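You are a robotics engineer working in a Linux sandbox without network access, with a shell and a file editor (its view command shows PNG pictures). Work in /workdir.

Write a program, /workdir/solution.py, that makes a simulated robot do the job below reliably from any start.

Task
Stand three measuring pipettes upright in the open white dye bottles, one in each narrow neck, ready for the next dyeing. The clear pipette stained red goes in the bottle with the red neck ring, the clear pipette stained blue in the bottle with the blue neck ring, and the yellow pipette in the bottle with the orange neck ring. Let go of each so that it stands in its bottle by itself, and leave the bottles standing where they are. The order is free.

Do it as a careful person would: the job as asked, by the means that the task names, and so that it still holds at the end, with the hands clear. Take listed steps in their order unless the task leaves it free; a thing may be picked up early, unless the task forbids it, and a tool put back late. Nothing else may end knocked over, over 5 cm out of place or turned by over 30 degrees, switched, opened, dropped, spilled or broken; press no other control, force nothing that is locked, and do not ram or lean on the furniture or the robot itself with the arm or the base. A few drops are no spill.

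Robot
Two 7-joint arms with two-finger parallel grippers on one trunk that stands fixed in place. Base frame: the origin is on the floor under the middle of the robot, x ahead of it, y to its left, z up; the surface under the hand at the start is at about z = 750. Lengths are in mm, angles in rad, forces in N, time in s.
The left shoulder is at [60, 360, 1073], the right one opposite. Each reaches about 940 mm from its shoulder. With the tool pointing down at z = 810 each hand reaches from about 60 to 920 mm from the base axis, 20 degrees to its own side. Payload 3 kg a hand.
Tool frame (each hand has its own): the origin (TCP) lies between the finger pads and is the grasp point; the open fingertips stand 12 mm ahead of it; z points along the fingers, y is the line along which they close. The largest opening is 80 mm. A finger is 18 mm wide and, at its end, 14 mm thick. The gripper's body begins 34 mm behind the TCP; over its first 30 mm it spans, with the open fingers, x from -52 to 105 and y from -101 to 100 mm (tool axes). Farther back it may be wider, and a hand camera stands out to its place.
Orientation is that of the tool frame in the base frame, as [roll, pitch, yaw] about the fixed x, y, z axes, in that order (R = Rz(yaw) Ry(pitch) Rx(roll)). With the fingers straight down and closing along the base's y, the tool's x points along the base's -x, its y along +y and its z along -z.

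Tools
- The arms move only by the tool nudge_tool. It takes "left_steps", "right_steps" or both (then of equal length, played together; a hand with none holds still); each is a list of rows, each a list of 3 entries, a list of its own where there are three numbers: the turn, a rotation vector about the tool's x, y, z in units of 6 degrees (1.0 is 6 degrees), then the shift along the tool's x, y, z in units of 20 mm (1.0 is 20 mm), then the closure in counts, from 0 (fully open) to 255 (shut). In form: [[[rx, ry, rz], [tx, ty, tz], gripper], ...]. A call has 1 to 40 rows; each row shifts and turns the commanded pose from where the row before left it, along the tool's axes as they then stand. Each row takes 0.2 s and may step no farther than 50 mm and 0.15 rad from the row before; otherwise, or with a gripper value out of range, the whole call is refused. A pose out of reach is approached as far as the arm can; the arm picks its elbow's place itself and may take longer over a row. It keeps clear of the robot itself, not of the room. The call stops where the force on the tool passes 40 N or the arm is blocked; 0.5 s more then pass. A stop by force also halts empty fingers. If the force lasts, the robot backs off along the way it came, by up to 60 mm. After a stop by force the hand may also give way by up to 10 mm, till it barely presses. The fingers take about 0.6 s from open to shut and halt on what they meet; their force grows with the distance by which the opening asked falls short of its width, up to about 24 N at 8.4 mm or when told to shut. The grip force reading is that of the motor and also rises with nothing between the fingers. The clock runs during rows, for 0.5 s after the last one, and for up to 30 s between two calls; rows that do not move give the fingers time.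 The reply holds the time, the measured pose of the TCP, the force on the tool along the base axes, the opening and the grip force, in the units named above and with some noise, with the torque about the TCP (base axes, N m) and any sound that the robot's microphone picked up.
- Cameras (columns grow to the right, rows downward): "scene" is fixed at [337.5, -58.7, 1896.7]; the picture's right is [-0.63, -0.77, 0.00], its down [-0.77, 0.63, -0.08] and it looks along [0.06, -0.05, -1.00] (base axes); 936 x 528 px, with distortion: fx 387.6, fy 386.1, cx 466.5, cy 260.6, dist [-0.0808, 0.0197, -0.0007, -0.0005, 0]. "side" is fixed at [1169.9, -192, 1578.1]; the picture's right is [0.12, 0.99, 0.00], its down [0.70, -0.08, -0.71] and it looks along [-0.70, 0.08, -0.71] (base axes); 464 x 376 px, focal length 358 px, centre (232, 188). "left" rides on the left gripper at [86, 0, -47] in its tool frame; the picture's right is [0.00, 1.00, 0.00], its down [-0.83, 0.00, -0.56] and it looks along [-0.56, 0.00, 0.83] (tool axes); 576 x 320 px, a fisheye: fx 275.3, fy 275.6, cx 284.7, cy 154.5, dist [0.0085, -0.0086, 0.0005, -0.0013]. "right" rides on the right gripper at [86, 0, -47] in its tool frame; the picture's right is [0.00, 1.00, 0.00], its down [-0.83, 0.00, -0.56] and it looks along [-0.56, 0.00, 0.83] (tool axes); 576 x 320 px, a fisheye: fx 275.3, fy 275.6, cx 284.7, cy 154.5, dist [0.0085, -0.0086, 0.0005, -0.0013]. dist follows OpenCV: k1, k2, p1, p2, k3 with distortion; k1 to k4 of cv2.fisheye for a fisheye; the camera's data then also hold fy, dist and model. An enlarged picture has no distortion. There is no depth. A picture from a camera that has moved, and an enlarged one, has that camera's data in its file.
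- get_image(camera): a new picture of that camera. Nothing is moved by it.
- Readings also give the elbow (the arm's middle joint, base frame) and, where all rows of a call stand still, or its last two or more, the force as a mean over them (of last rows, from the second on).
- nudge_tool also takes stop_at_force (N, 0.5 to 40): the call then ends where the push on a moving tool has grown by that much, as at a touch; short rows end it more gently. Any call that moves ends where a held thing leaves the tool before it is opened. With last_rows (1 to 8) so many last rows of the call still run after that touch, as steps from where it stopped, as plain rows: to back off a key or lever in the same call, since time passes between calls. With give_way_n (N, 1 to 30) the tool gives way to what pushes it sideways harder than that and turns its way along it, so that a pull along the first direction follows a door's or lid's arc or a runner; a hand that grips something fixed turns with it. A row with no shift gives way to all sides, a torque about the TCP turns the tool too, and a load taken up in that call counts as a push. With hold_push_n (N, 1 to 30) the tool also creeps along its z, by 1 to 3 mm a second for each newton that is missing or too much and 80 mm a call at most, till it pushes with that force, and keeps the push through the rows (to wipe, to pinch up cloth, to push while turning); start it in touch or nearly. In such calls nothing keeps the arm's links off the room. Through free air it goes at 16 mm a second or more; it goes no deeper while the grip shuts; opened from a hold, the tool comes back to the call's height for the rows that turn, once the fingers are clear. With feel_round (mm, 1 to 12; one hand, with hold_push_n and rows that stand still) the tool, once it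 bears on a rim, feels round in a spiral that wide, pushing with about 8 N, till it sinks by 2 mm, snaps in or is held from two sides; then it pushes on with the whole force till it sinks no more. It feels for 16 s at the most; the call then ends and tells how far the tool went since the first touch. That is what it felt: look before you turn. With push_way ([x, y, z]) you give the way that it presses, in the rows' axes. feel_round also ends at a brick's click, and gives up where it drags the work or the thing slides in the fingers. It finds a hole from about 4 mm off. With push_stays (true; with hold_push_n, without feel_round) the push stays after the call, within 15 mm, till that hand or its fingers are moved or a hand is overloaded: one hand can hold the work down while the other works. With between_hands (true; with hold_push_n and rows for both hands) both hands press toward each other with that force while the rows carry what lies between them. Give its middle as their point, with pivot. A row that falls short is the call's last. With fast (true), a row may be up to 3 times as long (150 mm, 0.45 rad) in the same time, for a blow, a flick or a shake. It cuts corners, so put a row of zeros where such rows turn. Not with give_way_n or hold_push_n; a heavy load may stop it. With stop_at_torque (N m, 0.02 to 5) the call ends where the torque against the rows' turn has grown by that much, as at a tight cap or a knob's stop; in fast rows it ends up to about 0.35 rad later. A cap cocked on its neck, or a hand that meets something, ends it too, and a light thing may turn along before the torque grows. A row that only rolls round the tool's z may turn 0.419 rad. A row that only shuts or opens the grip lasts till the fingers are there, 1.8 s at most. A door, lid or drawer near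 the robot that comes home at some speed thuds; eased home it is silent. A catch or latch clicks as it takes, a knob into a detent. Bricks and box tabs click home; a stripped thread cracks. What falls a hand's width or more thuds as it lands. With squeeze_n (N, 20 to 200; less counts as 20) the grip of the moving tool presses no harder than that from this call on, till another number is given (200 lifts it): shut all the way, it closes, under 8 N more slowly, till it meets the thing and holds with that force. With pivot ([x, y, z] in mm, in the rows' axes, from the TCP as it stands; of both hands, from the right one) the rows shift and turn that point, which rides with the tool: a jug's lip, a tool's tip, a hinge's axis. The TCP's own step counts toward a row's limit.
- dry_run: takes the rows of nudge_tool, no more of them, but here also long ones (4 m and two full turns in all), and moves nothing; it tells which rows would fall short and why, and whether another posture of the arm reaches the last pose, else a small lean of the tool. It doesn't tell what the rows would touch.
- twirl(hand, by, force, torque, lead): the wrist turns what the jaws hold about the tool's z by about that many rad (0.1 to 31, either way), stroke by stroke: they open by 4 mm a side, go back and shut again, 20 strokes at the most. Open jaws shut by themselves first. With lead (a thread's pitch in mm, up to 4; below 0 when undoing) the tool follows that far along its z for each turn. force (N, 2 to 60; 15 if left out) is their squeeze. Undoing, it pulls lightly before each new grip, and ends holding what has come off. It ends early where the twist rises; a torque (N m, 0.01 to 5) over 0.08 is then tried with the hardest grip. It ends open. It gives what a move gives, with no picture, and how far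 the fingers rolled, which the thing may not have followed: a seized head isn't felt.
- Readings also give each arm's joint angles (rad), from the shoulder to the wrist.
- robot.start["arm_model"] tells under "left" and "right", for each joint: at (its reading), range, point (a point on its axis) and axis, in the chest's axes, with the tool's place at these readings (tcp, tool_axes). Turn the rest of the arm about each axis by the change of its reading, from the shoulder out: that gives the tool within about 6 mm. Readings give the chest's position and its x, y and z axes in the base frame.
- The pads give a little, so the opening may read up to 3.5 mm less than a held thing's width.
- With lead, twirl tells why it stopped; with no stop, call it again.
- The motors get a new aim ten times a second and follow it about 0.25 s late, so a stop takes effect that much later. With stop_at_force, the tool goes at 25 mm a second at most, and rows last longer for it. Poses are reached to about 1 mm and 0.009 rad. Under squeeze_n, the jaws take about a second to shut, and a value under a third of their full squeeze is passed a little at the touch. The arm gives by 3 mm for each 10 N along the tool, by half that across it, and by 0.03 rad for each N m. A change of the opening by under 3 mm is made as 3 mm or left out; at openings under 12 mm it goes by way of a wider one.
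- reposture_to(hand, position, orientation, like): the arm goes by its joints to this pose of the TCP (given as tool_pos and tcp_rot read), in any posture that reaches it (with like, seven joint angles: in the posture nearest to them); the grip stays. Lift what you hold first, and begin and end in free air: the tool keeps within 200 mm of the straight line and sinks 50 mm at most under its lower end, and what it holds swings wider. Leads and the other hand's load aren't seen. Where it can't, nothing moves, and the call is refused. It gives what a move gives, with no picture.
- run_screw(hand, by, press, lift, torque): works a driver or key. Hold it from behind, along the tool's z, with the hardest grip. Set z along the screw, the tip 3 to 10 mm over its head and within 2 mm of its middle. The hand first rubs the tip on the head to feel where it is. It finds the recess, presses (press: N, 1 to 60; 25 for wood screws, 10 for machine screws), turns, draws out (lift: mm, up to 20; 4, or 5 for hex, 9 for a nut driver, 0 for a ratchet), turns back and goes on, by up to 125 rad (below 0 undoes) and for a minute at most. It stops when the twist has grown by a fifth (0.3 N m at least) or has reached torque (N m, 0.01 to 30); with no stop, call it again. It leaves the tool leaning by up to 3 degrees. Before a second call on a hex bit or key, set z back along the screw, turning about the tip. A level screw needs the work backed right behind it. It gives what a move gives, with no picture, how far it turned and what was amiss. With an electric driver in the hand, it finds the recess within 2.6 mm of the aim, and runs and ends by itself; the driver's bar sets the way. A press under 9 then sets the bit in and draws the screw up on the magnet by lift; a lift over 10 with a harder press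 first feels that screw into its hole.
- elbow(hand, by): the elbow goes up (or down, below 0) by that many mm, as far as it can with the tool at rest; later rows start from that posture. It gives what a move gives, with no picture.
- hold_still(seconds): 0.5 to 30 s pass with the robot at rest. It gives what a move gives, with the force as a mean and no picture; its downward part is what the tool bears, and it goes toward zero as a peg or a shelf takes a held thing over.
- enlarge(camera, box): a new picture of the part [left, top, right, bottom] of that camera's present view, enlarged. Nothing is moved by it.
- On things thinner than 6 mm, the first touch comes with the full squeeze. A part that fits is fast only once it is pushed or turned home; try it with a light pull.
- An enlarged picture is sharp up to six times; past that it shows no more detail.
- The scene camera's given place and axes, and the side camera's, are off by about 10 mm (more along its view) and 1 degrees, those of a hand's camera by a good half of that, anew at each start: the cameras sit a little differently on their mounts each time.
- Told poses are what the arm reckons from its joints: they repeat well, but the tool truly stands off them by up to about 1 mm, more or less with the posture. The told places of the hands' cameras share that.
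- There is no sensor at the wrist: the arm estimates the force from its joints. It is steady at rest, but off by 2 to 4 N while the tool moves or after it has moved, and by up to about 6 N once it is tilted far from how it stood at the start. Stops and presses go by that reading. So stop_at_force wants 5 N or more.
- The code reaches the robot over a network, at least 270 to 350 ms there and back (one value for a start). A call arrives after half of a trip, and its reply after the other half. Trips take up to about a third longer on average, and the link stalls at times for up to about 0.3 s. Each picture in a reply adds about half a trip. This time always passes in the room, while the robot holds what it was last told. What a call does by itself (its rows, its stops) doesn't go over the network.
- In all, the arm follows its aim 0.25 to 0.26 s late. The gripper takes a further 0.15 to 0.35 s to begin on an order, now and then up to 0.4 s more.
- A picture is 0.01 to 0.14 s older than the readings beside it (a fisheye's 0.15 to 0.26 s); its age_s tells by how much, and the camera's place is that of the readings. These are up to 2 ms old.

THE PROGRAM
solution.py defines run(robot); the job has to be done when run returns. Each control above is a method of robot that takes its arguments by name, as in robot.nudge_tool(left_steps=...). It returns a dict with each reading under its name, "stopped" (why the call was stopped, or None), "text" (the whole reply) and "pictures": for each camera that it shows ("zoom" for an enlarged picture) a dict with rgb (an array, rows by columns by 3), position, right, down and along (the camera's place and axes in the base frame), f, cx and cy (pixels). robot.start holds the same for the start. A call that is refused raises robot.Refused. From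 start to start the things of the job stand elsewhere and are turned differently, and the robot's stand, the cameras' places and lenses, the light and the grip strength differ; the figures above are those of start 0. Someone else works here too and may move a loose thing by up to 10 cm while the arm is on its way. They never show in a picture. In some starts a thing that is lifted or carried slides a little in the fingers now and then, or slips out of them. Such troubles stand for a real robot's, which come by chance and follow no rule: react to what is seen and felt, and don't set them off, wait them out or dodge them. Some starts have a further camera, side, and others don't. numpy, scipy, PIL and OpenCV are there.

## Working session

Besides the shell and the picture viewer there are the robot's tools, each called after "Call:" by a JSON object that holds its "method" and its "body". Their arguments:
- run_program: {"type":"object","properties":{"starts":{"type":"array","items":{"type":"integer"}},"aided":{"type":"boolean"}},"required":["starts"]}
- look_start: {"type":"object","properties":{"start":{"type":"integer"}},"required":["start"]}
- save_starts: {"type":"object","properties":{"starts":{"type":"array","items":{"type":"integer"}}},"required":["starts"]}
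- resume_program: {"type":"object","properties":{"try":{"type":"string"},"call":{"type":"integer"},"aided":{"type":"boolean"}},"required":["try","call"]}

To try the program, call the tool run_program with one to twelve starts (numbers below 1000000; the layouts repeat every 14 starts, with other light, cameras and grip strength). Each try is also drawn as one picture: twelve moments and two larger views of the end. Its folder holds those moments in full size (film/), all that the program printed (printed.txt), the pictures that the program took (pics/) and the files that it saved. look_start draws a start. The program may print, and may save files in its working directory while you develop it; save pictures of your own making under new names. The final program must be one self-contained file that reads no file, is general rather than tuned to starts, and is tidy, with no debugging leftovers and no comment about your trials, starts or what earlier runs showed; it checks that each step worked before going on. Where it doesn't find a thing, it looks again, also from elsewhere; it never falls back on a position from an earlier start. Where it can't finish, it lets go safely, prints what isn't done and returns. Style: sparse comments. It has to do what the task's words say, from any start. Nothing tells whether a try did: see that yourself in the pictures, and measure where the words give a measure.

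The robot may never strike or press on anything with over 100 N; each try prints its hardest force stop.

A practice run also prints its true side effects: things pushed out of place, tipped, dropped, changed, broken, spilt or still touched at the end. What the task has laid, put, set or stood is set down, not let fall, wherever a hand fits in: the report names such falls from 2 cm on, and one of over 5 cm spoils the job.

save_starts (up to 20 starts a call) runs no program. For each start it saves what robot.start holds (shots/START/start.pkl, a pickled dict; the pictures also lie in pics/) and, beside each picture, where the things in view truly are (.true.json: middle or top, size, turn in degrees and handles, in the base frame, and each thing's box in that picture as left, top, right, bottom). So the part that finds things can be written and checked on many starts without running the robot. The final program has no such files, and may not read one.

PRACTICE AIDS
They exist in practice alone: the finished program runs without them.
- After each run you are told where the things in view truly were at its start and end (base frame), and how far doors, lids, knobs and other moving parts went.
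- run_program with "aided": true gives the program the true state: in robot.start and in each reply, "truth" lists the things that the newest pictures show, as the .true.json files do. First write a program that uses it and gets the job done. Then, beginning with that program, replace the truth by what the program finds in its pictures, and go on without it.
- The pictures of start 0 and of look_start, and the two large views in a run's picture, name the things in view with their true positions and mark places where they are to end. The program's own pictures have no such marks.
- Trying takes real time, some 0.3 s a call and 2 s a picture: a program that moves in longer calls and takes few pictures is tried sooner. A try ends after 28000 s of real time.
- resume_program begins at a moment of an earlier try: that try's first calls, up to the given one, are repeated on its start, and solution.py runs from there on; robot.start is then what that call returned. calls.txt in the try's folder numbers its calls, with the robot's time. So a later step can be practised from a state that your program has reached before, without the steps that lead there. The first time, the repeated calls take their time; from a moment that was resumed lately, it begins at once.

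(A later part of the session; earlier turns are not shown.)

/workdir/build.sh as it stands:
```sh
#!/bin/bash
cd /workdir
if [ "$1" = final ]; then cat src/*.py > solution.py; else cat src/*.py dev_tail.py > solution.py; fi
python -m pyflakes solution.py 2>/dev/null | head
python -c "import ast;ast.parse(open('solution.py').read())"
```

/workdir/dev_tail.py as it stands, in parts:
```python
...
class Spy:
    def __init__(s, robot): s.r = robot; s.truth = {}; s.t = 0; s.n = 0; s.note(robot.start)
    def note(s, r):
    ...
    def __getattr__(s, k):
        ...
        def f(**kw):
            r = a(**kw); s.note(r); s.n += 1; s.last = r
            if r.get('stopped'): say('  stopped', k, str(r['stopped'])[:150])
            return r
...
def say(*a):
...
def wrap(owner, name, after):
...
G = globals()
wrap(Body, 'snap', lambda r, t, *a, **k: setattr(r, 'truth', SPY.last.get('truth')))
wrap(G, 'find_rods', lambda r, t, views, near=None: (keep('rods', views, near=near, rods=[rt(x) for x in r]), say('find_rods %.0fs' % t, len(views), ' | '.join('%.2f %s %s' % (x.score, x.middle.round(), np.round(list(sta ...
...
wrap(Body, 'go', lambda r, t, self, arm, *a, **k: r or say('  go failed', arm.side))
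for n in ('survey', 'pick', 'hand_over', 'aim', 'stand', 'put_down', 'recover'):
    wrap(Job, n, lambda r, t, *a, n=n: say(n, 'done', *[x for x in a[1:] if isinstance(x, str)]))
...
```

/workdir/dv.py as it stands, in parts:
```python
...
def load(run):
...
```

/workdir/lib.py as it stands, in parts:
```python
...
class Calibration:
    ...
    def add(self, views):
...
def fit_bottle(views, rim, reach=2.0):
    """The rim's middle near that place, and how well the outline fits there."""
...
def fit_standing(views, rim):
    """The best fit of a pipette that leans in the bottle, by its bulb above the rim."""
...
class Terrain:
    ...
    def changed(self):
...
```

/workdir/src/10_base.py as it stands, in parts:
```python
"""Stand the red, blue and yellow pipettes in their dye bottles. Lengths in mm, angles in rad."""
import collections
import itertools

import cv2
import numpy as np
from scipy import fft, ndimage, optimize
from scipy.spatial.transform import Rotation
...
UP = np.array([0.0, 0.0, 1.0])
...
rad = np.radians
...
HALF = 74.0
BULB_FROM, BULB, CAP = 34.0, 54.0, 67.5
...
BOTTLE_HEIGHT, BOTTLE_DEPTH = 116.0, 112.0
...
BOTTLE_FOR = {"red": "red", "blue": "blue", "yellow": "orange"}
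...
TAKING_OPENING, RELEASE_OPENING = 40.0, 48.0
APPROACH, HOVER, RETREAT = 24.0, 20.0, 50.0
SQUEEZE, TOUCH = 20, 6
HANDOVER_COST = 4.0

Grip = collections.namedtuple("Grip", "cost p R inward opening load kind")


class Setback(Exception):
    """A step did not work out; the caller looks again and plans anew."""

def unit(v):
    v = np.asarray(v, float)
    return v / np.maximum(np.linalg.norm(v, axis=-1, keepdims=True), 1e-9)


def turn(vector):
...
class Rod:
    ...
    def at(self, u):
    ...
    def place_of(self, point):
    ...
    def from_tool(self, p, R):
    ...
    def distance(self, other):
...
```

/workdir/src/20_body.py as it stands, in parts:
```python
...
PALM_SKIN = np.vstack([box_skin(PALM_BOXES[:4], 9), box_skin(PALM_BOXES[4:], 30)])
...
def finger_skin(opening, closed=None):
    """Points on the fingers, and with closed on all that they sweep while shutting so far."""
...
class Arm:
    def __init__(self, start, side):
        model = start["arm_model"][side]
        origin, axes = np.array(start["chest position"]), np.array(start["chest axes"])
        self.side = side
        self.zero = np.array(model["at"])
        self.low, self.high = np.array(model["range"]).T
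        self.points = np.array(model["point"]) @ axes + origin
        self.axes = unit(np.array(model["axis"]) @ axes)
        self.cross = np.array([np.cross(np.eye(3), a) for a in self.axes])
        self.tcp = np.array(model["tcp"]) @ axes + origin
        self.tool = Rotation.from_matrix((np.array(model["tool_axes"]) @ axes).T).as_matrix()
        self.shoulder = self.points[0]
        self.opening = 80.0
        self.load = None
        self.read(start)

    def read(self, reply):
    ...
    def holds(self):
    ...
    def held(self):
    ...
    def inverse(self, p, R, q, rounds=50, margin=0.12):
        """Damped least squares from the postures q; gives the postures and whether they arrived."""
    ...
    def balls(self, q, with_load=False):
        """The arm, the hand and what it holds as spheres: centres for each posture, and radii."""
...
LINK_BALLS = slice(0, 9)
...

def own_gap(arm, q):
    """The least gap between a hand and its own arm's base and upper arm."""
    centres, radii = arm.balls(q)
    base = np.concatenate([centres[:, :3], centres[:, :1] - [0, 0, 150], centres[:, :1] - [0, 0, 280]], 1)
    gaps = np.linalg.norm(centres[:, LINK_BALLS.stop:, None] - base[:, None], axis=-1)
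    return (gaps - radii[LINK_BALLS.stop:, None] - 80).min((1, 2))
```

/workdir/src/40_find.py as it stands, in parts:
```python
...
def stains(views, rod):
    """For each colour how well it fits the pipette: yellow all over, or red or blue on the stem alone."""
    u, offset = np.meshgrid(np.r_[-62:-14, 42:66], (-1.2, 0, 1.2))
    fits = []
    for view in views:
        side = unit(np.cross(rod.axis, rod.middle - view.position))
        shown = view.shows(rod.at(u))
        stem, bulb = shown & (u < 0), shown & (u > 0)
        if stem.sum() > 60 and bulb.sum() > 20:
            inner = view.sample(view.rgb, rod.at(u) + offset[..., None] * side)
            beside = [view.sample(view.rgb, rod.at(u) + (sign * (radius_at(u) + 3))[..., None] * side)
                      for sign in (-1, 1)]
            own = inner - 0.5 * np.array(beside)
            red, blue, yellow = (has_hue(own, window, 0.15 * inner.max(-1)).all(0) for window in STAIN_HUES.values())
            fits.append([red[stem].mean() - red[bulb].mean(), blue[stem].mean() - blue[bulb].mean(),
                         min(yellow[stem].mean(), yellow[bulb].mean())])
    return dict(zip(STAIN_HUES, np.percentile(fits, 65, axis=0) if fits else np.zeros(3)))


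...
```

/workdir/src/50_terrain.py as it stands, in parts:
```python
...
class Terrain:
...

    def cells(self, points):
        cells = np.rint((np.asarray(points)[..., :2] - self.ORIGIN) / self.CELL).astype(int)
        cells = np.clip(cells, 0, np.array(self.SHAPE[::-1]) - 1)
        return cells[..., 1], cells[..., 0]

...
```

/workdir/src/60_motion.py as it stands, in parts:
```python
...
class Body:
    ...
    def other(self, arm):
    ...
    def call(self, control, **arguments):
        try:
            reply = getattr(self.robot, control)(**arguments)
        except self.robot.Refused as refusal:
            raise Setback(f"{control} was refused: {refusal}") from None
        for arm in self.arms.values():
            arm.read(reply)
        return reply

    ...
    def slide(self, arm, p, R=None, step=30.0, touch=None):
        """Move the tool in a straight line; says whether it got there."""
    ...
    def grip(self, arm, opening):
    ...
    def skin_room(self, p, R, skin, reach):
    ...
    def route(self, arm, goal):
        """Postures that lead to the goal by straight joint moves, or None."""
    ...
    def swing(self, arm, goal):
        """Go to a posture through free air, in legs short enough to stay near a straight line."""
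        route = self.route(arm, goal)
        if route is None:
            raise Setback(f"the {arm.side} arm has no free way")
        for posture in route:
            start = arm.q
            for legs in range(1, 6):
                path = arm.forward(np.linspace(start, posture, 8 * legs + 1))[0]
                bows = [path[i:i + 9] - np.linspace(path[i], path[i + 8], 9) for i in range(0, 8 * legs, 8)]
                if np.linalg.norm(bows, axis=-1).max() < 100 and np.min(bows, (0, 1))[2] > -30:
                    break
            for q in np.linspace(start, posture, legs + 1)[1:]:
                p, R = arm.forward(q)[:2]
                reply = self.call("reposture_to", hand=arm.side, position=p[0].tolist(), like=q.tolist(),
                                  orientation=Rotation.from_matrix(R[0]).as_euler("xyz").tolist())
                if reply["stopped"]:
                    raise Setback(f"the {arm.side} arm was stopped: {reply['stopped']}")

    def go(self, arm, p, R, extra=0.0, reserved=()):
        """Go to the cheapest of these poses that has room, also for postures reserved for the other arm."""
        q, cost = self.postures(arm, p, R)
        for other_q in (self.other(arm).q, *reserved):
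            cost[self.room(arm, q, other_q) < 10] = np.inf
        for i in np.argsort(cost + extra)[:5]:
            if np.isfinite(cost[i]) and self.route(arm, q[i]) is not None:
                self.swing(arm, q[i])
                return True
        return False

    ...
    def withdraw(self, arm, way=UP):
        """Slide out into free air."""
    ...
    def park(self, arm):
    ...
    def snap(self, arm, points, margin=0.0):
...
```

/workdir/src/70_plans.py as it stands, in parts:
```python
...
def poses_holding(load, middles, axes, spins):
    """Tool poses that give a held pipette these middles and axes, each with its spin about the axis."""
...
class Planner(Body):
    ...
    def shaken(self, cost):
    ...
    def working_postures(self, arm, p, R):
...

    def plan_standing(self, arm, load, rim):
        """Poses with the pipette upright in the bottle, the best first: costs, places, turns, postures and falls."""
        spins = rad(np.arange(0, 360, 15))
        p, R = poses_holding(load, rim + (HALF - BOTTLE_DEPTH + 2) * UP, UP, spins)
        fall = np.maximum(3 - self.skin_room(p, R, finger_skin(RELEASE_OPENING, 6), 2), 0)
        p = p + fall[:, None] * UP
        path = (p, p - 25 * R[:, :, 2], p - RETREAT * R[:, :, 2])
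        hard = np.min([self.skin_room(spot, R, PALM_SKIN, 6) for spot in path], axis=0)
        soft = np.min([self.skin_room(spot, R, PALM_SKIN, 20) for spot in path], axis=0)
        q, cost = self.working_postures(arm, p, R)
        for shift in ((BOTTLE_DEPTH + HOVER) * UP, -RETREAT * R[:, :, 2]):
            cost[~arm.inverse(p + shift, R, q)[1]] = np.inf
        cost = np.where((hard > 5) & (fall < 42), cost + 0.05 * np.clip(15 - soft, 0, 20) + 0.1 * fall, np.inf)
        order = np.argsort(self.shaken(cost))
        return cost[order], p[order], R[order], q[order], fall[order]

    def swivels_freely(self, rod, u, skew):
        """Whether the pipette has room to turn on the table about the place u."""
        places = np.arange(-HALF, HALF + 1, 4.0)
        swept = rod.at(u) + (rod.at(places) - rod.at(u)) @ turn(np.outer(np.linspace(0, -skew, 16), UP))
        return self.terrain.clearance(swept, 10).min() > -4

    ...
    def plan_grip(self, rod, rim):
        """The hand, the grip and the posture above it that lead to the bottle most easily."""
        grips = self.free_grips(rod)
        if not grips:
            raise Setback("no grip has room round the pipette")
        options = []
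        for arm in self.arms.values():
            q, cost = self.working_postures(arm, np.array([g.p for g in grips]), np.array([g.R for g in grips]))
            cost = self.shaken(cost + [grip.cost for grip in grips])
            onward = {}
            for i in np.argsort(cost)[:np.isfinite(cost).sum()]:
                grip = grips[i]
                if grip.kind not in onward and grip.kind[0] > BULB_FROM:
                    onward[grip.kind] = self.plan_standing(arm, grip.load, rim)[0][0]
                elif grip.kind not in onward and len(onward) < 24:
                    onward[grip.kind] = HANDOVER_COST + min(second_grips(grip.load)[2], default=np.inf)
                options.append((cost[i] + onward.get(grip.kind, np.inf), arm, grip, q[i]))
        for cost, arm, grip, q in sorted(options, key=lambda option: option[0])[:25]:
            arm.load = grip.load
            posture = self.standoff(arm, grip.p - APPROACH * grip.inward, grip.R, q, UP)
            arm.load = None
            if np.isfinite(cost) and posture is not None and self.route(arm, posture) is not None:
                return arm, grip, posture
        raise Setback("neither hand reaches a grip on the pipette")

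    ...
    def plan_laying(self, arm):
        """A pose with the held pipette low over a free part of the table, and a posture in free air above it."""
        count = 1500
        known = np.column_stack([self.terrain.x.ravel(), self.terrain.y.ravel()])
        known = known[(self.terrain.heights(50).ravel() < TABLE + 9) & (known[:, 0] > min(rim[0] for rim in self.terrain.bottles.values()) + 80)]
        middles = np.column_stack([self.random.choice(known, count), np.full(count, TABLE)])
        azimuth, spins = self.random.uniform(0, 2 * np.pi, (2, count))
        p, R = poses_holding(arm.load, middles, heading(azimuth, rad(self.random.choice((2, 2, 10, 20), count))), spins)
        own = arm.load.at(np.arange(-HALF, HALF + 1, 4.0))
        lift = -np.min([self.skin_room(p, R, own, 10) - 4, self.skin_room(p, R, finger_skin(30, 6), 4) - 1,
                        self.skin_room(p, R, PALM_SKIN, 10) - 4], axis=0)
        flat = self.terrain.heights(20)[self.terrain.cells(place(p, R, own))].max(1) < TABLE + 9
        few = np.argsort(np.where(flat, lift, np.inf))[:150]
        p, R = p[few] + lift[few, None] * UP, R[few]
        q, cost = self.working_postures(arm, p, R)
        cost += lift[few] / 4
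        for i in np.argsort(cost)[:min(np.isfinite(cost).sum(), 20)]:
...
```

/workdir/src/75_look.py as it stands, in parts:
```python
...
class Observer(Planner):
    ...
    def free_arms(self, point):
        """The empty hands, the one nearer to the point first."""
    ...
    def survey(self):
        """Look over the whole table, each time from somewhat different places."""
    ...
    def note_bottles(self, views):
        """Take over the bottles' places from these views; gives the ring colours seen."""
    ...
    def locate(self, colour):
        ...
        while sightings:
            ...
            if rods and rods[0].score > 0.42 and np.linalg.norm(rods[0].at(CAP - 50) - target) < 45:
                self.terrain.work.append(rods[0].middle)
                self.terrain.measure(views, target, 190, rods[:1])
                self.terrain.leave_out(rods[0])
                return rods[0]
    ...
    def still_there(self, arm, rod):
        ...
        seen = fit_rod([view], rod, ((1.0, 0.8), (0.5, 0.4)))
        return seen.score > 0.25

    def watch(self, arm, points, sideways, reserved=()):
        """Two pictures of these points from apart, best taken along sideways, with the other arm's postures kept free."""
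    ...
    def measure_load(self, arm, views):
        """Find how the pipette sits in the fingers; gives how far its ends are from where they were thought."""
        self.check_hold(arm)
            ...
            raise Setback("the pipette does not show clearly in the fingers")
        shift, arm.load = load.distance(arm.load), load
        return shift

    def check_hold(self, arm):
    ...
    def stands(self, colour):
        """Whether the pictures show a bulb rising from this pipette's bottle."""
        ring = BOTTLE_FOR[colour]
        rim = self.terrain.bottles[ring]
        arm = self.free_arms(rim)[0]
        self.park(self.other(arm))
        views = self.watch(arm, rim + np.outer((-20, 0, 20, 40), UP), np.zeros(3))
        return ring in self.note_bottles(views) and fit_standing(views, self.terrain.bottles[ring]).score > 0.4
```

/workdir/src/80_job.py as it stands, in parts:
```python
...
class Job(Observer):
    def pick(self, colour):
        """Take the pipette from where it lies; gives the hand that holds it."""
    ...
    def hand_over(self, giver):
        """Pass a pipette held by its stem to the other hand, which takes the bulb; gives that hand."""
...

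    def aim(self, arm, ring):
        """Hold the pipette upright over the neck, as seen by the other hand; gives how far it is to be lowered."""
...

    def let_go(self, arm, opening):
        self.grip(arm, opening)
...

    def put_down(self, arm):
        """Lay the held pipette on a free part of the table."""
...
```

```bash
cd /workdir && python - <<'EOF'
p='src/10_base.py'; s=open(p).read()
s=s.replace("APPROACH, HOVER, RETREAT = 24.0, 20.0, 50.0","APPROACH, HOVER = 24.0, 20.0")
s=s.replace('''def unit(v):''','''class NoWay(Setback):
    """A move was not made, since no free way leads there."""


def unit(v):''')
open(p,'w').write(s)

p='src/20_body.py'; s=open(p).read()
a=s.index('def own_gap')
s=s[:a]+'''def own_gap(arm, q):
    """The least gap to the mast between the arms, and between the hand and its own arm's base and upper arm."""
    centres, radii = arm.balls(q)
    base = np.concatenate([centres[:, :3], centres[:, :1] - [0, 0, 150], centres[:, :1] - [0, 0, 280]], 1)
    gaps = np.linalg.norm(centres[:, LINK_BALLS.stop:, None] - base[:, None], axis=-1)
    mast = np.linalg.norm(centres[..., :2] - arm.mast, axis=-1) - radii - 90
    return np.minimum((gaps - radii[LINK_BALLS.stop:, None] - 80).min((1, 2)), mast.min(1))
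'''
s=s.replace("        self.shoulder = self.points[0]\n","        self.shoulder, self.mast = self.points[0], (origin - 120 * axes[0])[:2]\n")
open(p,'w').write(s)

p='src/60_motion.py'; s=open(p).read()
s=s.replace('raise Setback(f"{control} was refused','raise NoWay(f"{control} was refused')
s=s.replace('raise Setback(f"the {arm.side} arm has no free way")','raise NoWay(f"the {arm.side} arm has no free way")')
s=s.replace('''        for i in np.argsort(cost + extra)[:5]:
            if np.isfinite(cost[i]) and self.route(arm, q[i]) is not None:
                self.swing(arm, q[i])
                return True
''','''        for i in np.argsort(cost + extra)[:min(np.isfinite(cost).sum(), 6)]:
            with contextlib.suppress(NoWay):
                self.swing(arm, q[i])
                return True
''')
open(p,'w').write(s)
p='src/10_base.py'; s=open(p).read()
s=s.replace("import collections\n","import collections\nimport contextlib\n").replace("from scipy import fft, ndimage, optimize","from scipy import fft")
open(p,'w').write(s)

p='src/70_plans.py'; s=open(p).read()
a=s.index('    def plan_standing'); b=s.index('    def swivels_freely')
s=s[:a]+'''    def plan_standing(self, arm, load, rim):
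        """The best pose with the pipette on the bottle's floor, or as near to it as the fingers can go."""
        p, R = poses_holding(load, rim + (HALF - BOTTLE_DEPTH + 2) * UP, UP, rad(np.arange(0, 360, 10)))
        fall = np.maximum(3 - self.skin_room(p, R, finger_skin(RELEASE_OPENING, 6), 2), 0)
        fall = np.maximum(fall, 6 - self.skin_room(p, R, PALM_SKIN, 6))
        p, R, fall = p[fall < 12] + fall[fall < 12, None] * UP, R[fall < 12], fall[fall < 12]
        if not len(p):
            return None
        q, cost = self.working_postures(arm, p, R)
        cost[~arm.inverse(p + (BOTTLE_DEPTH + HOVER) * UP, R, q)[1]] = np.inf
        cost += 0.05 * np.clip(15 - self.skin_room(p, R, PALM_SKIN, 20), 0, 20) + 0.2 * fall
        best = self.shaken(cost).argmin()
        return Standing(cost[best], p[best], R[best], q[best], fall[best]) if np.isfinite(cost[best]) else None

    def standing_cost(self, arm, load, rim):
        """What it costs to stand the pipette, allowing that it may pitch a little in the fingers."""
        spins = turn(np.outer(rad([0, -8, 8]), [0, 1, 0]))
        plans = [self.plan_standing(arm, load.from_tool(np.zeros(3), spin), rim) for spin in spins]
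        return np.mean([plan.cost if plan else 2 * HANDOVER_COST for plan in plans]) if plans[0] else np.inf

'''+s[b:]
s=s.replace("onward[grip.kind] = self.plan_standing(arm, grip.load, rim)[0][0]","onward[grip.kind] = self.standing_cost(arm, grip.load, rim)")
s=s.replace("few = np.argsort(np.where(flat, lift, np.inf))[:150]","lift_cost = lift / 4 + 20 * ~flat\n        few = np.argsort(lift_cost)[:150]").replace("cost += lift[few] / 4","cost += lift_cost[few]")
open(p,'w').write(s)
p='src/10_base.py'; s=open(p).read()
s=s.replace('''load kind")
''','''load kind")
Standing = collections.namedtuple("Standing", "cost p R q fall")
''')
open(p,'w').write(s)

p='src/75_look.py'; s=open(p).read()
s=s.replace('''        return seen.score > 0.25
''','''        side = unit(np.cross(rod.axis, rod.middle - view.position))
        return seen.score > 0.25 and abs((seen.at(seen.place_of(arm.p)) - rod.middle) @ side) < 4
''')
s=s.replace('''"""Find how the pipette sits in the fingers; gives how far its ends are from where they were thought."""''','''"""Find how the pipette sits in the fingers; gives how far sideways its ends are from where they were thought."""''')
s=s.replace('''        shift, arm.load = load.distance(arm.load), load
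        return shift
''','''        shifts = np.cross(load.at(np.array([-HALF, HALF])) - arm.load.middle, arm.load.axis)
        arm.load = load
        return np.linalg.norm(shifts, axis=1).max()
''')
open(p,'w').write(s)

p='src/80_job.py'; s=open(p).read()
a=s.index('    def aim('); b=s.index('    def let_go')
s=s[:a]+'''    def hover(self, arm, rim):
        """Hold the pipette upright with its tip over the rim; gives the pose that it is to be lowered to."""
        plan = self.plan_standing(arm, arm.load, rim)
        above = (BOTTLE_DEPTH + HOVER) * UP
        if plan and np.linalg.norm(plan.p + above - arm.p) < 40 and np.trace(arm.R.T @ plan.R) > 2.85:
            self.slide(arm, plan.p + above, plan.R)
            return plan
        self.park(self.other(arm))
        plan = self.plan_standing(arm, arm.load, rim)
        if not plan:
            raise Setback("the hand has no room at the bottle")
        self.swing(arm, arm.inverse(plan.p + above, plan.R, plan.q[None])[0][0])
        return plan

    def aim(self, arm, ring):
        """Hover and correct till the other hand sees the pipette in line with the neck; gives the way down."""
        for _ in range(5):
            plan = self.hover(arm, self.terrain.bottles[ring])
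            self.check_hold(arm)
            points = self.terrain.bottles[ring] + np.outer((-10, 0, 20, 45, 70, 95), UP)
            views = self.watch(self.other(arm), points, arm.R[:, 1], [plan.q, (plan.q + arm.q) / 2])
            self.measure_load(arm, views)
            if ring not in self.note_bottles(views):
                self.survey()
                continue
            misses = arm.held().at(np.array([-HALF, BULB_FROM])) - self.terrain.bottles[ring]
            depth = misses[0, 2] + BOTTLE_DEPTH - 2 - plan.fall
            if np.linalg.norm(misses[:, :2], axis=1).max() < 4 and misses[0, 2] > 8 and depth < arm.p[2] - plan.p[2] + 6:
                return -np.append(misses[:, :2].mean(0), min(depth, arm.p[2] - plan.p[2]))
        raise Setback("the pipette does not come to rest over the neck")

    def stand(self, arm, colour):
        """Lower the held pipette into its bottle and let go."""
        ring = BOTTLE_FOR[colour]
        way = self.aim(arm, ring)
        rim, bottom, R = self.terrain.bottles[ring], arm.p + way, arm.R
        if not self.slide(arm, arm.p + np.append(way[:2], rim[2] + 5 - arm.held().at(-HALF)[2]), R, touch=TOUCH):
            raise Setback("the hand met something over the bottle")
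        view = self.snap(self.other(arm), rim + np.outer((-10, 95), UP), 60)
        seen, support = fit_bottle([view], rim, 1.0)
        if support < 0.2 or np.linalg.norm(np.cross(seen - rim, unit(rim - view.position))) > 3:
            raise Setback("the bottle has moved")
        if self.measure_load(arm, [view]) > 4:
            raise Setback("the pipette has shifted in the fingers")
        if not self.slide(arm, bottom, R, touch=TOUCH) and arm.p[2] - bottom[2] > 15:
            raise Setback("the pipette met something in the neck")
        self.check_hold(arm)
        self.let_go(arm, RELEASE_OPENING)
        self.slide(arm, arm.p + 70 * UP, R, step=15.0)
        self.terrain.filled.add(ring)
        self.terrain.changed()
        self.withdraw(arm)

'''+s[b:]
s=s.replace('''        arm.load = grip.load
        self.withdraw(arm)
''','''        arm.load, self.sightings[colour] = grip.load, []
        self.withdraw(arm)
''')
a=s.index('    def put_down')
s=s[:a]+'''    def put_down(self, arm, colour):
        """Lay the held pipette on a free part of the table."""
        self.park(self.other(arm))
        p, R, posture = self.plan_laying(arm)
        self.swing(arm, posture)
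        self.slide(arm, p, R, touch=TOUCH)
        self.sightings[colour] = [arm.held()]
        self.let_go(arm, 30.0)
        self.withdraw(arm)

    def recover(self):
        """Bring both hands into free air, and open those that have lost their hold."""
        for arm in self.arms.values():
            if arm.opening == 0 and not (arm.load and arm.holds()):
                self.let_go(arm, 30.0)
            self.withdraw(arm)

    def holder(self):
        return next((arm for arm in self.arms.values() if arm.load), None)

    def place(self, colour):
        """One attempt at a pipette, from wherever the last one ended."""
        arm = self.holder() or self.pick(colour)
        if arm.load.place_of(np.zeros(3)) < BULB_FROM + 4:
            arm = self.hand_over(arm)
        self.stand(arm, colour)

    def attempt(self, colour, step, *arguments):
        """Run a step and give its answer; after a setback, clear the hands and give False."""
        try:
            return step(*arguments) is not False
        except Setback as setback:
            print(f"{colour} pipette: {setback}")
            with contextlib.suppress(Setback):
                self.recover()
            return False

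    def deliver(self, colour, boldness):
        """Try a few times to stand one pipette, and end with empty hands."""
        for tries in range(3):
            self.jitter = 0.5 * (tries + boldness)
            if self.attempt(colour, self.place, colour):
                break
        for _ in range(4):
            if self.holder():
                self.attempt(colour, self.put_down, self.holder(), colour)

    def work(self):
        missing = ["yellow", "red", "blue"]
        for boldness in range(4):
            for colour in missing:
                if not self.holder():
                    self.deliver(colour, boldness)
            self.jitter = 0.0
            missing = [colour for colour in BOTTLE_FOR if not self.attempt(colour, self.stands, colour)]
            if not missing:
                break
        for arm in self.arms.values():
            with contextlib.suppress(Setback):
                self.park(arm)
        for colour in missing:
            print(f"Not done: the {colour} pipette is not seen standing in the bottle with the {BOTTLE_FOR[colour]} ring.")


def run(robot):
    Job(robot).work()
'''
open(p,'w').write(s)
p='src/75_look.py'; s=open(p).read()
s=s.replace('''        ring = BOTTLE_FOR[colour]
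        rim = self.terrain.bottles[ring]
        arm = self.free_arms(rim)[0]''','''        ring = BOTTLE_FOR[colour]
        if ring not in self.terrain.bottles:
            return False
        rim = self.terrain.bottles[ring]
        arm = self.free_arms(rim)[0]''')
open(p,'w').write(s)
p='dev_tail.py'; s=open(p).read()
s=s.replace('''            r = a(**kw); s.note(r)''','''            try: r = a(**kw)
            except s.r.Refused as e:
                say('  REFUSED', k, e, {x: np.round(y, 2).tolist() for x, y in kw.items() if x in ('position', 'like')}, 'from', s.last['left_joint angles'], s.last['right_joint angles'], kw.get('hand')); raise
            s.note(r)''')
s=s.replace("r = a(**kw); s.note(r); s.n += 1; s.last = r","s.note(r); s.n += 1; s.last = r")
s=s.replace("s.note(r); s.n += 1; s.last = r","s.note(r); s.n += 1; s.last = r if 't' in r and 'left_tool_pos' in r else s.last; s.any = r").replace("SPY.last.get('truth')","SPY.any.get('truth')")
s=s.replace("s.n = 0; s.note(robot.start)","s.n = 0; s.last = robot.start; s.note(robot.start)")
s=s.replace("for n in ('survey',","wrap(Job, 'hover', lambda r, t, self, arm, rim: say('hover', arm.side, 'cost %.2f fall %.1f' % (r.cost, r.fall), 'z', np.round(r.R[:, 2], 2).tolist()))\nwrap(Job, 'aim', lambda r, t, *a: say('way', r))\nfor n in ('survey',")
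open(p,'w').write(s)
EOF
grep -n "s.note" dev_tail.py; ./build.sh; python t_det.py
```

```text
7:    def __init__(s, robot): s.r = robot; s.truth = {}; s.t = 0; s.n = 0; s.last = robot.start; s.note(robot.start)
18:            s.note(r); s.n += 1; s.last = r if 't' in r and 'left_tool_pos' in r else s.last; s.any = r
start10 6.0s 0.73:g4 [0. 0. 0.] | 0.69:r3 [0.83 0.   0.  ] | 0.64:y2 [0. 0. 1.] | 0.51:b3 [0.   0.93 0.  ] | 0.42:g22 [-0.03  0.    0.  ] | 0.27:(1137,-196,778) [0.   0.33 0.  ]
_start5 5.6s 0.71:g2 [0. 0. 0.] | 0.61:r2 [0.88 0.   0.  ] | 0.52:y1 [0. 0. 1.] | 0.50:b2 [0.   0.87 0.  ] | 0.39:(629,436,763) [0.42 0.   0.  ] | 0.36:g21 [-0.06  0.    0.  ] | 0.31:(608,448,773) [ 0.11 -0.03  0.  ] | 0.29:(501,-432,804) [0.   0.31 0.  ]
_start2 5.7s 0.71:g1 [0. 0. 0.] | 0.69:y3 [0. 0. 1.] | 0.59:r2 [0.85 0.   0.  ] | 0.52:b6 [0.  0.9 0. ] | 0.36:g20 [-0.04  0.    0.  ] | 0.25:(1092,-197,775) [0.   0.38 0.  ] | -0.68:(684,494,749) [0.76 0.   0.  ]
_start6 6.1s 0.70:g2 [0. 0. 0.] | 0.68:r1 [0.93 0.   0.  ] | 0.63:y2 [0. 0. 1.] | 0.26:(364,157,753) [0.   0.   0.64] | 0.25:(1095,-147,776) [0.   0.59 0.  ] | -0.49:(891,-123,771) [0.   0.36 0.  ]
start12 5.6s 0.64:r2 [0.89 0.   0.  ] | 0.61:g3 [0. 0. 0.] | 0.54:y5 [0. 0. 1.] | 0.52:b7 [0.   0.93 0.  ] | 0.34:g22 [-0.04  0.    0.  ]
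_start9 5.8s 0.73:g2 [0. 0. 0.] | 0.65:r3 [0.98 0.   0.  ] | 0.57:b2 [0.   0.75 0.  ] | 0.49:y2 [0. 0. 1.] | 0.37:g20 [-0.04  0.    0.  ] | 0.27:(1041,-199,778) [0.   0.24 0.  ] | 0.26:(1023,-191,791) [0.   0.32 0.  ]
```

```bash
cd /workdir && python - <<'EOF'
p='src/75_look.py'; s=open(p).read()
s=s.replace('''        return ring in self.note_bottles(views) and fit_standing(views, self.terrain.bottles[ring]).score > 0.4
''','''        if ring not in self.note_bottles(views) or fit_standing(views, self.terrain.bottles[ring]).score < 0.4:
            return False
        self.terrain.mark(ring, filled=True)
        return True
''')
s=s.replace('''                self.terrain.work.append(rods[0].middle)
''','''                self.terrain.work.append(rods[0].middle)
                self.terrain.mark(BOTTLE_FOR[colour], filled=False)
''')
open(p,'w').write(s)
p='src/50_terrain.py'; s=open(p).read()
s=s.replace('''    def cells(self''','''    def mark(self, ring, filled):
        self.filled = self.filled | {ring} if filled else self.filled - {ring}
        self.changed()

    def cells(self''')
open(p,'w').write(s)
p='src/80_job.py'; s=open(p).read()
s=s.replace('''        self.terrain.filled.add(ring)
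        self.terrain.changed()
''','''        self.terrain.mark(ring, filled=True)
''')
s=s.replace('''            if self.attempt(colour, self.place, colour):
                break
''','''            if self.attempt(colour, self.place, colour):
                break
            if not self.holder() and not self.sightings[colour] and self.attempt(colour, self.stands, colour):
                break
''')
open(p,'w').write(s)
EOF
./build.sh
```

```text
(no output)
```

Call:
{"method": "run_program", "body": {"starts": [5], "aided": true}}

```text
start 5: the program ran to its end; ended at 508 s after 217 calls; force stops 1, the hardest at 40 N; side effects: none; picture: runs/011_start5/film.png
truly, at the start (base frame, mm): red-stained pipette middle [707.0, -49.0, 801.0], turned 154.0 degrees; dye bottle middle [390.0, 50.0, 808.0], turned 90.0 degrees; blue-stained pipette middle [822.0, -236.0, 800.0], turned 93.0 degrees; dye bottle middle [340.0, -100.0, 808.0], turned 90.0 degrees; yellow pipette middle [315.0, 48.0, 755.0], turned -92.0 degrees; dye bottle middle [370.0, 170.0, 808.0], turned 90.0 degrees; orange-flecked dough ball middle [575.0, -318.0, 774.0], turned 90.0 degrees; blue-patched dough ball middle [622.0, -301.0, 775.0], turned 90.0 degrees; plastic bowl middle [510.0, -360.0, 780.0], turned 90.0 degrees; orange-dotted dough ball middle [555.0, -230.0, 774.0], turned 90.0 degrees; dented dough ball middle [580.0, -429.0, 776.0], turned 90.0 degrees; split dough ball middle [621.0, -169.0, 774.0], turned 90.0 degrees; blue-striped dough ball middle [726.0, -341.0, 775.0], turned 90.0 degrees; flat-sided dough ball middle [596.0, -485.0, 773.0], turned 90.0 degrees; plastic bowl middle [485.0, 250.0, 777.0], turned 90.0 degrees; plain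 dough ball middle [655.0, -482.0, 775.0], turned 90.0 degrees
truly, at the end (base frame, mm): red-stained pipette middle [393.0, 51.0, 828.0], turned -111.0 degrees; dye bottle middle [390.0, 50.0, 808.0], turned 90.0 degrees; blue-stained pipette middle [341.0, -96.0, 831.0], turned -87.0 degrees; dye bottle middle [340.0, -100.0, 808.0], turned 90.0 degrees; yellow pipette middle [369.0, 171.0, 828.0], turned -49.0 degrees; dye bottle middle [370.0, 170.0, 808.0], turned 90.0 degrees; spray bottle trigger middle [372.0, 582.0, 975.0], turned to -0.0 degrees (shut 0.0, open 20.0); lid middle [320.0, 450.0, 861.0], turned 84.0 degrees; yellow pipette bulb middle [375.0, 165.0, 882.0], slid to -0.0 (shut 0.0, open 6.0); blue-stained pipette bulb middle [340.0, -110.0, 883.0], slid to -0.0 (shut 0.0, open 6.0); dye bottle middle [320.0, 450.0, 808.0], turned 84.0 degrees
truly, parts that move: spray bottle trigger turns from 0 (shut) to 20 (open) degrees: -0 at the start, -0 to -0 on the way, -0 at the end; red-stained pipette bulb slides from 0 (shut) to 6 (open) mm: -0 at the start, -0 to 6.1 on the way, -0 at the end; yellow pipette bulb slides from 0 (shut) to 6 (open) mm: -0 at the start, -0 to 6 on the way, -0 at the end; blue-stained pipette bulb slides from 0 (shut) to 6 (open) mm: -0 at the start, -0 to 6 on the way, -0 at the end; green pipette bulb slides from 0 (shut) to 6 (open) mm: -0 at the start, -0 to -0 on the way, -0 at the end
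yellow pipette: the pipette is not in the fingers
yellow pipette: the pipette has shifted in the fingers
blue pipette: the pipette has shifted in the fingers
```

```bash
cd /workdir; cut -c1-230 runs/011_start5/notes.txt
```

```text
[ 22   34s] bottles {'blue': [339.1, -100.5, 866.0], 'red': [389.1, 49.5, 866.4], 'orange': [368.8, 169.5, 866.6]}
[ 22   34s] find_rods 6s 10 0.72 [585. 267. 755.] [0.0, 0.0, 0.0] | 0.61 [706. -50. 800.] [0.95, 0.0, 0.0] | 0.52 [315.  47. 755.] [0.0, 0.0, 1.0] | 0.48 [ 830. -232.  784.] [0.0, 0.76, 0.0] | 0.39 [608. 435. 762.] [0.21, 0.0, 0.0
[ 22   34s] survey done
[ 30   71s] bottles {'red': [389.7, 50.1, 866.0], 'blue': [339.3, -98.9, 867.2]}
[ 30   71s] find_rods 3s 4 0.63 [315.  48. 756.] [0.0, 0.0, 1.0] | 0.26 [ 490. -105.  774.] [0.0, 0.0, 0.0] | 0.23 [245.  52. 750.] [0.0, 0.0, 0.0]
[ 31   83s] plan_grip 5s left u=56 a=90 flip=-1 roll=0 open=43 cost 2.01 [312.9  -7.7 763.4] 0.63 m=[314.8  48.2 756.1] a=[-0.034, -0.999, 0.022]
[ 32   92s]   grip left 43.0 43.9
[ 34  101s]   slide left True [313.6  -7.6 787.7] err [ 0.4 -0.4  0.3] F [-1.9, -0.9, 0.1]
[ 35  101s] still_there True 0.58 m=[315.9  47.2 753.5] a=[-0.063, -0.995, 0.079]
[ 36  105s]   slide left True [313.6  -8.  762.2] err [ 0.7 -0.3  1.3] F [-0.9, 0.8, 3.1]
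[ 37  106s]   stopped nudge_tool stopped in row 1 (left hand): the force on the tool passed its limit at 40 N (the readings are from after the stop); the commanded pose is now the mea
[ 37  106s]   grip left 0 32.0
[ 37  106s] pick SETBACK the pipette is not in the fingers
[ 38  108s]   grip left 30.0 28.8
[ 39  110s]   slide left True [313.   -7.9 902.6] err [-0.6  0.1  0.5] F [0.1, -0.6, -1.4]
[ 39  110s] recover done
[ 40  112s]   grip left 80.0 79.9
[ 48  124s] bottles {'orange': [368.6, 173.6, 862.9], 'red': [388.9, 50.8, 866.8], 'blue': [339.6, -99.8, 866.9]}
[ 48  124s] find_rods 3s 4 0.68 [315.  48. 755.] [0.0, 0.0, 1.0] | 0.27 [ 413. -197.  753.] [0.0, 0.0, 0.0] | 0.22 [402. 273. 774.] [0.0, 0.0, 0.0]
[ 49  136s] plan_grip 5s left u=56 a=90 flip=-1 roll=0 open=38 cost 1.53 [312.9  -7.6 762.7] 0.68 m=[314.8  48.2 754.7] a=[-0.036, -0.999, 0.034]
[ 50  144s]   grip left 38.5 40.0
[ 54  157s]   slide left True [313.2  -7.7 786.2] err [ 0.1 -0.9 -0.5] F [0.1, 0.3, -0.1]
[ 55  157s] still_there True 0.79 m=[315.8  49.  754.1] a=[-0.037, -0.999, 0.029]
[ 56  161s]   stopped nudge_tool stopped in row 14 (left hand): the force on the tool changed by as much as was asked; the commanded pose now lies on the row's line, as far along as t
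[ 56  161s]   slide left False [313.5  -7.1 762.5] err [0.7 0.6 2.3] F [0.7, -1.1, 0.1]
[ 57  162s]   slide left True [313.5  -7.3 762.5] err [-0.  -0.2 -0.5] F [0.9, -1.1, -0.2]
[ 58  166s]   grip left 0 6.5
[ 59  168s]   slide left True [312.1  -7.3 903. ] err [-1.4 -0.   0.4] F [-0.3, 1.3, -0.1]
[ 59  168s] pick done yellow
[ 62  175s] hover left cost 1.68 fall 0.0 z [-0.94, -0.34, -0.0]
[ 68  184s] fit_load 0.5s left 0.71 m=[-57.1  -3.    3.8] a=[1.0, -0.005, 0.009] shift 4.1 w 6.5 base [371.8 171.3 957.9] each [0.75, 0.63, 0.35]
[ 68  184s] bottles {'orange': [370.6, 170.5, 866.0]}
[ 68  184s] way [  -1.3   -1.  -127.9]
[ 68  184s] aim done orange
[ 69  187s]   slide left True [ 373.   174.2 1001.7] err [ 0.  -0.2 -0.4] F [1.1, -4.0, 1.1]
[ 71  187s] fit_load 0.3s left 0.58 m=[-54.6  -3.4   4.5] a=[0.997, 0.028, -0.066] shift 7.4 w 6.5 base [369.9 169.5 947.1] each [0.62, 0.34]
[ 71  187s] stand SETBACK the pipette has shifted in the fingers
[ 72  189s]   slide left True [ 372.8  174.6 1021.6] err [-0.2  0.4 -0.1] F [-0.1, -1.3, -0.3]
[ 72  189s] recover done
[ 73  190s]   slide left True [ 371.2  172.4 1017.6] err [ 0.5 -0.1  0.7] F [-0.6, -1.7, 0.5]
[ 73  190s] hover left cost 1.09 fall 0.0 z [-0.93, -0.37, -0.07]
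[ 80  201s] fit_load 0.5s left 0.65 m=[-56.6  -3.2   5. ] a=[1.0, -0.012, 0.004] shift 6.5 w 6.5 base [370.6 170.8 960.9] each [0.79, 0.54, 0.24]
[ 80  201s] bottles {'orange': [370.1, 169.3, 866.4], 'red': [392.2, 47.4, 864.5]}
[ 81  205s]   slide left True [ 371.6  175.5 1018.9] err [-0.1 -0.1 -0. ] F [-1.5, -1.3, 0.0]
[ 81  205s] hover left cost 1.15 fall 0.0 z [-0.77, -0.63, 0.0]
[ 87  213s] fit_load 0.5s left 0.80 m=[-57.9  -3.3   4.7] a=[1.0, 0.002, 0.008] shift 1.8 w 6.5 base [369.8 169.  961. ] each [0.78, 0.79, 0.38]
[ 87  213s] bottles {'orange': [369.7, 169.8, 866.3]}
[ 87  213s] way [  -0.3    1.1 -130.7]
[ 87  213s] aim done orange
[ 88  216s]   slide left True [ 370.9  176.4 1002.9] err [ 0.  -0.1 -0.3] F [0.7, -1.5, 1.7]
[ 90  216s] fit_load 0.3s left 0.68 m=[-55.3  -3.5   5.1] a=[1.0, 0.01, -0.003] shift 3.0 w 6.5 base [369.3 169.6 947.7] each [0.75, 0.37]
[ 91  223s]   slide left True [370.9 176.1 887.7] err [ 0.  -0.4 -0.5] F [0.8, -3.0, 1.6]
[ 92  225s]   grip left 48.0 47.9
[ 93  227s]   slide left True [370.9 176.4 957.3] err [-0.3 -0.1 -0.4] F [0.6, -2.7, -1.4]
[ 93  227s] stand done yellow
[103  248s] bottles {}
[103  248s] find_rods 4s 4 0.64 [706. -50. 802.] [0.97, 0.0, 0.0] | 0.50 [ 821. -235.  799.] [0.0, 0.6, 0.0] | 0.33 [695. -45. 805.] [-0.72, 0.0, 0.0]
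[104  261s] plan_grip 5s left u=56 a=60 flip=-1 roll=0 open=34 cost 0.00 [660.1 -27.2 823.6] 0.64 m=[706.3 -50.1 801.6] a=[-0.824, 0.409, 0.392]
[105  268s]   grip left 34.0 32.8
[107  277s]   slide left True [669.  -31.2 845.6] err [ 0.4  0.2 -0.1] F [1.7, -1.0, -2.5]
[108  277s] still_there True 0.53 m=[705.  -49.8 801.6] a=[-0.822, 0.404, 0.401]
[109  281s]   slide left True [661.3 -27.3 823.4] err [ 1.2 -0.1 -0.2] F [1.3, 1.0, -1.5]
[110  284s]   grip left 0 6.5
[111  286s]   slide left True [661.1 -27.7 943.4] err [ 0.5 -0.2 -0.3] F [0.5, 0.5, -1.9]
[111  286s] pick done red
[113  290s] hover left cost 0.11 fall 0.0 z [-0.66, 0.56, -0.5]
[120  301s] fit_load 0.5s left 0.30 m=[-47.5  -1.5  29.1] a=[0.872, 0.021, -0.49] shift 3.1 w 6.5 base [390.2  47.7 961.2] each [0.3, 0.42, 0.17]
[120  301s] bottles {'red': [389.7, 50.1, 866.1]}
[121  304s]   slide left True [ 391.    48.6 1017.9] err [-0.6 -0.5  0.1] F [1.1, -4.5, -1.7]
[121  304s] hover left cost 0.04 fall 0.0 z [-0.68, 0.54, -0.49]
[128  312s] fit_load 0.5s left 0.36 m=[-48.   -3.   28.3] a=[0.868, 0.007, -0.497] shift 3.0 w 6.5 base [389.4  48.3 962. ] each [0.42, 0.48, 0.14]
[128  312s] bottles {'red': [390.0, 49.9, 866.3], 'orange': [370.4, 172.9, 865.2]}
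[128  312s] way [   0.5    1.3 -131.7]
[128  312s] aim done red
[129  315s]   slide left True [ 392.3   50.3 1000.6] err [ 0.5  0.  -0.4] F [1.9, -2.6, 0.1]
[131  315s] fit_load 0.3s left 0.29 m=[-45.9  -2.6  26.5] a=[0.854, 0.036, -0.52] shift 4.3 w 6.5 base [391.   49.5 947.5] each [0.43, 0.15]
[132  321s]   slide left True [391.3  50.6 886.5] err [-0.5  0.3  0.5] F [1.7, -1.5, -0.5]
[133  323s]   grip left 48.0 48.2
[134  325s]   slide left True [391.5  50.5 956.1] err [ 0.2 -0.1 -0.5] F [1.0, -1.0, 0.4]
[134  325s] stand done red
[144  350s] bottles {}
[144  350s] find_rods 4s 4 0.61 [ 821. -235.  801.] [0.0, 0.83, 0.0] | 0.33 [ 767. -451.  755.] [0.0, 0.0, 0.0] | 0.28 [ 820. -247.  804.] [0.0, -0.01, 0.0] | 0.28 [ 744. -279.  778.] [0.0, -0.03, 0.0] | 0.27 [ 768. -445.  763.] [
[145  363s] plan_grip 3s right u=56 a=75 flip=1 roll=-12 open=34 cost 0.09 [ 817.  -179.5  803.5] 0.61 m=[ 820.7 -235.4  800.7] a=[-0.055, 0.998, -0.001]
[146  371s]   grip right 34.0 33.1
[148  378s]   slide right True [ 811.9 -180.3  826.4] err [-0.1 -0.6 -0.6] F [2.1, 0.9, 2.9]
[149  378s] still_there True 0.37 m=[ 821.7 -230.   794.3] a=[-0.049, 0.998, -0.045]
[150  382s]   slide right True [ 816.9 -179.1  803.8] err [-0.1  0.4  0.3] F [2.6, 0.6, 2.1]
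[151  385s]   grip right 0 6.5
[152  387s]   slide right True [ 816.2 -180.6  923.2] err [-0.7 -1.6 -0.5] F [2.4, -0.7, 0.7]
[152  387s] pick done blue
[154  392s] hover right cost 0.39 fall 0.0 z [-0.97, 0.0, -0.26]
[155  394s]   grip left 80.0 79.9
[161  403s] fit_load 0.5s right 0.42 m=[55.   2.8  9.3] a=[-0.996, 0.001, -0.09] shift 21.1 w 6.5 base [ 347.8 -102.9  963.2] each [0.38, 0.63, 0.1]
[161  403s] bottles {'blue': [339.3, -99.4, 867.0], 'red': [390.9, 53.9, 864.5]}
[162  406s]   slide right True [ 343.2  -96.5 1018.9] err [-0.4  0.1  0.3] F [0.6, 0.2, -2.8]
[162  406s] hover right cost 0.57 fall 0.0 z [-1.0, 0.0, -0.09]
[171  420s] fit_load 0.5s right 0.47 m=[55.2  3.1  9.9] a=[-0.996, 0.001, -0.09] shift 0.8 w 6.5 base [ 338.8 -100.   962.7] each [0.46, 0.65, 0.13]
[171  420s] bottles {'blue': [339.1, -99.5, 867.0], 'red': [390.7, 53.8, 864.6]}
[171  420s] way [   0.3    0.5 -131.7]
[171  420s] aim done blue
[172  423s]   slide right True [ 343.7  -96.6 1002.6] err [-0.2 -0.3  0.7] F [1.2, 0.2, -1.7]
[174  423s] fit_load 0.4s right 0.43 m=[59.2 -1.2  5.8] a=[-0.994, -0.021, -0.109] shift 9.1 w 6.5 base [343.3 -95.5 943.1] each [0.55, 0.15]
[174  423s] stand SETBACK the pipette has shifted in the fingers
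[175  426s]   slide right True [ 343.6  -96.9 1022.4] err [ 0.2 -0.1 -0.2] F [0.6, -0.4, -4.8]
[175  426s] recover done
[176  427s]   slide right True [ 339.2 -101.4 1022.3] err [ 0.8  0.5 -0.2] F [0.5, -0.2, -4.5]
[176  427s] hover right cost 0.18 fall 0.0 z [-0.99, -0.02, -0.11]
[183  437s] fit_load 0.6s right 0.46 m=[52.9  3.1  9.6] a=[-0.996, -0.003, -0.09] shift 10.0 w 6.5 base [ 334.9 -103.6  968.5] each [0.43, 0.6, 0.22]
[183  437s] bottles {'blue': [338.9, -99.8, 867.2]}
[184  440s]   slide right True [ 343.7  -96.8 1017. ] err [0.  0.1 0.2] F [-1.4, -0.2, -4.0]
[184  440s] hover right cost 0.66 fall 0.0 z [-1.0, -0.0, -0.09]
[191  451s] fit_load 0.5s right 0.47 m=[54.3  3.6 10.2] a=[-0.996, -0.004, -0.094] shift 1.7 w 6.5 base [ 338.6 -100.   962. ] each [0.49, 0.53, 0.27]
[191  451s] bottles {'blue': [338.8, -100.1, 866.8]}
[191  451s] way [   0.3   -0.1 -131.2]
[191  451s] aim done blue
[192  454s]   slide right True [ 343.3  -96.5 1000.6] err [-0.8  0.3 -0.2] F [1.5, -0.1, -2.1]
[194  454s] fit_load 0.3s right 0.43 m=[48.5  3.7  7.9] a=[-0.996, 0.004, -0.09] shift 6.3 w 6.5 base [ 339.8 -100.   951.6] each [0.43, 0.37]
[195  461s]   slide right True [344.9 -96.9 886.2] err [ 0.8 -0.1  0.4] F [-0.7, 1.4, -1.6]
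[196  462s]   grip right 48.0 48.2
[197  464s]   slide right True [343.9 -96.8 956. ] err [-1.   0.1 -0.4] F [-0.1, -0.9, -5.5]
[198  465s]   slide right True [344.1 -96.8 995.8] err [ 0.2  0.  -0.2] F [1.0, 0.3, -3.6]
[198  465s] stand done blue
[203  475s] bottles {'red': [389.4, 49.8, 865.9]}
[203  475s] fit_standing 0.51 m=[392.6  50.2 827.4] a=[-0.066, -0.091, 0.994]
[206  483s]   grip right 80.0 79.9
[211  490s] bottles {'blue': [340.2, -100.6, 866.7]}
[211  490s] fit_standing 0.46 m=[ 341.  -101.2  828.5] a=[0.006, -0.126, 0.992]
[216  502s] bottles {'orange': [368.6, 169.3, 866.9]}
[216  502s] fit_standing 0.64 m=[371.2 170.3 828.5] a=[0.016, -0.078, 0.997]
[217  508s] end
```

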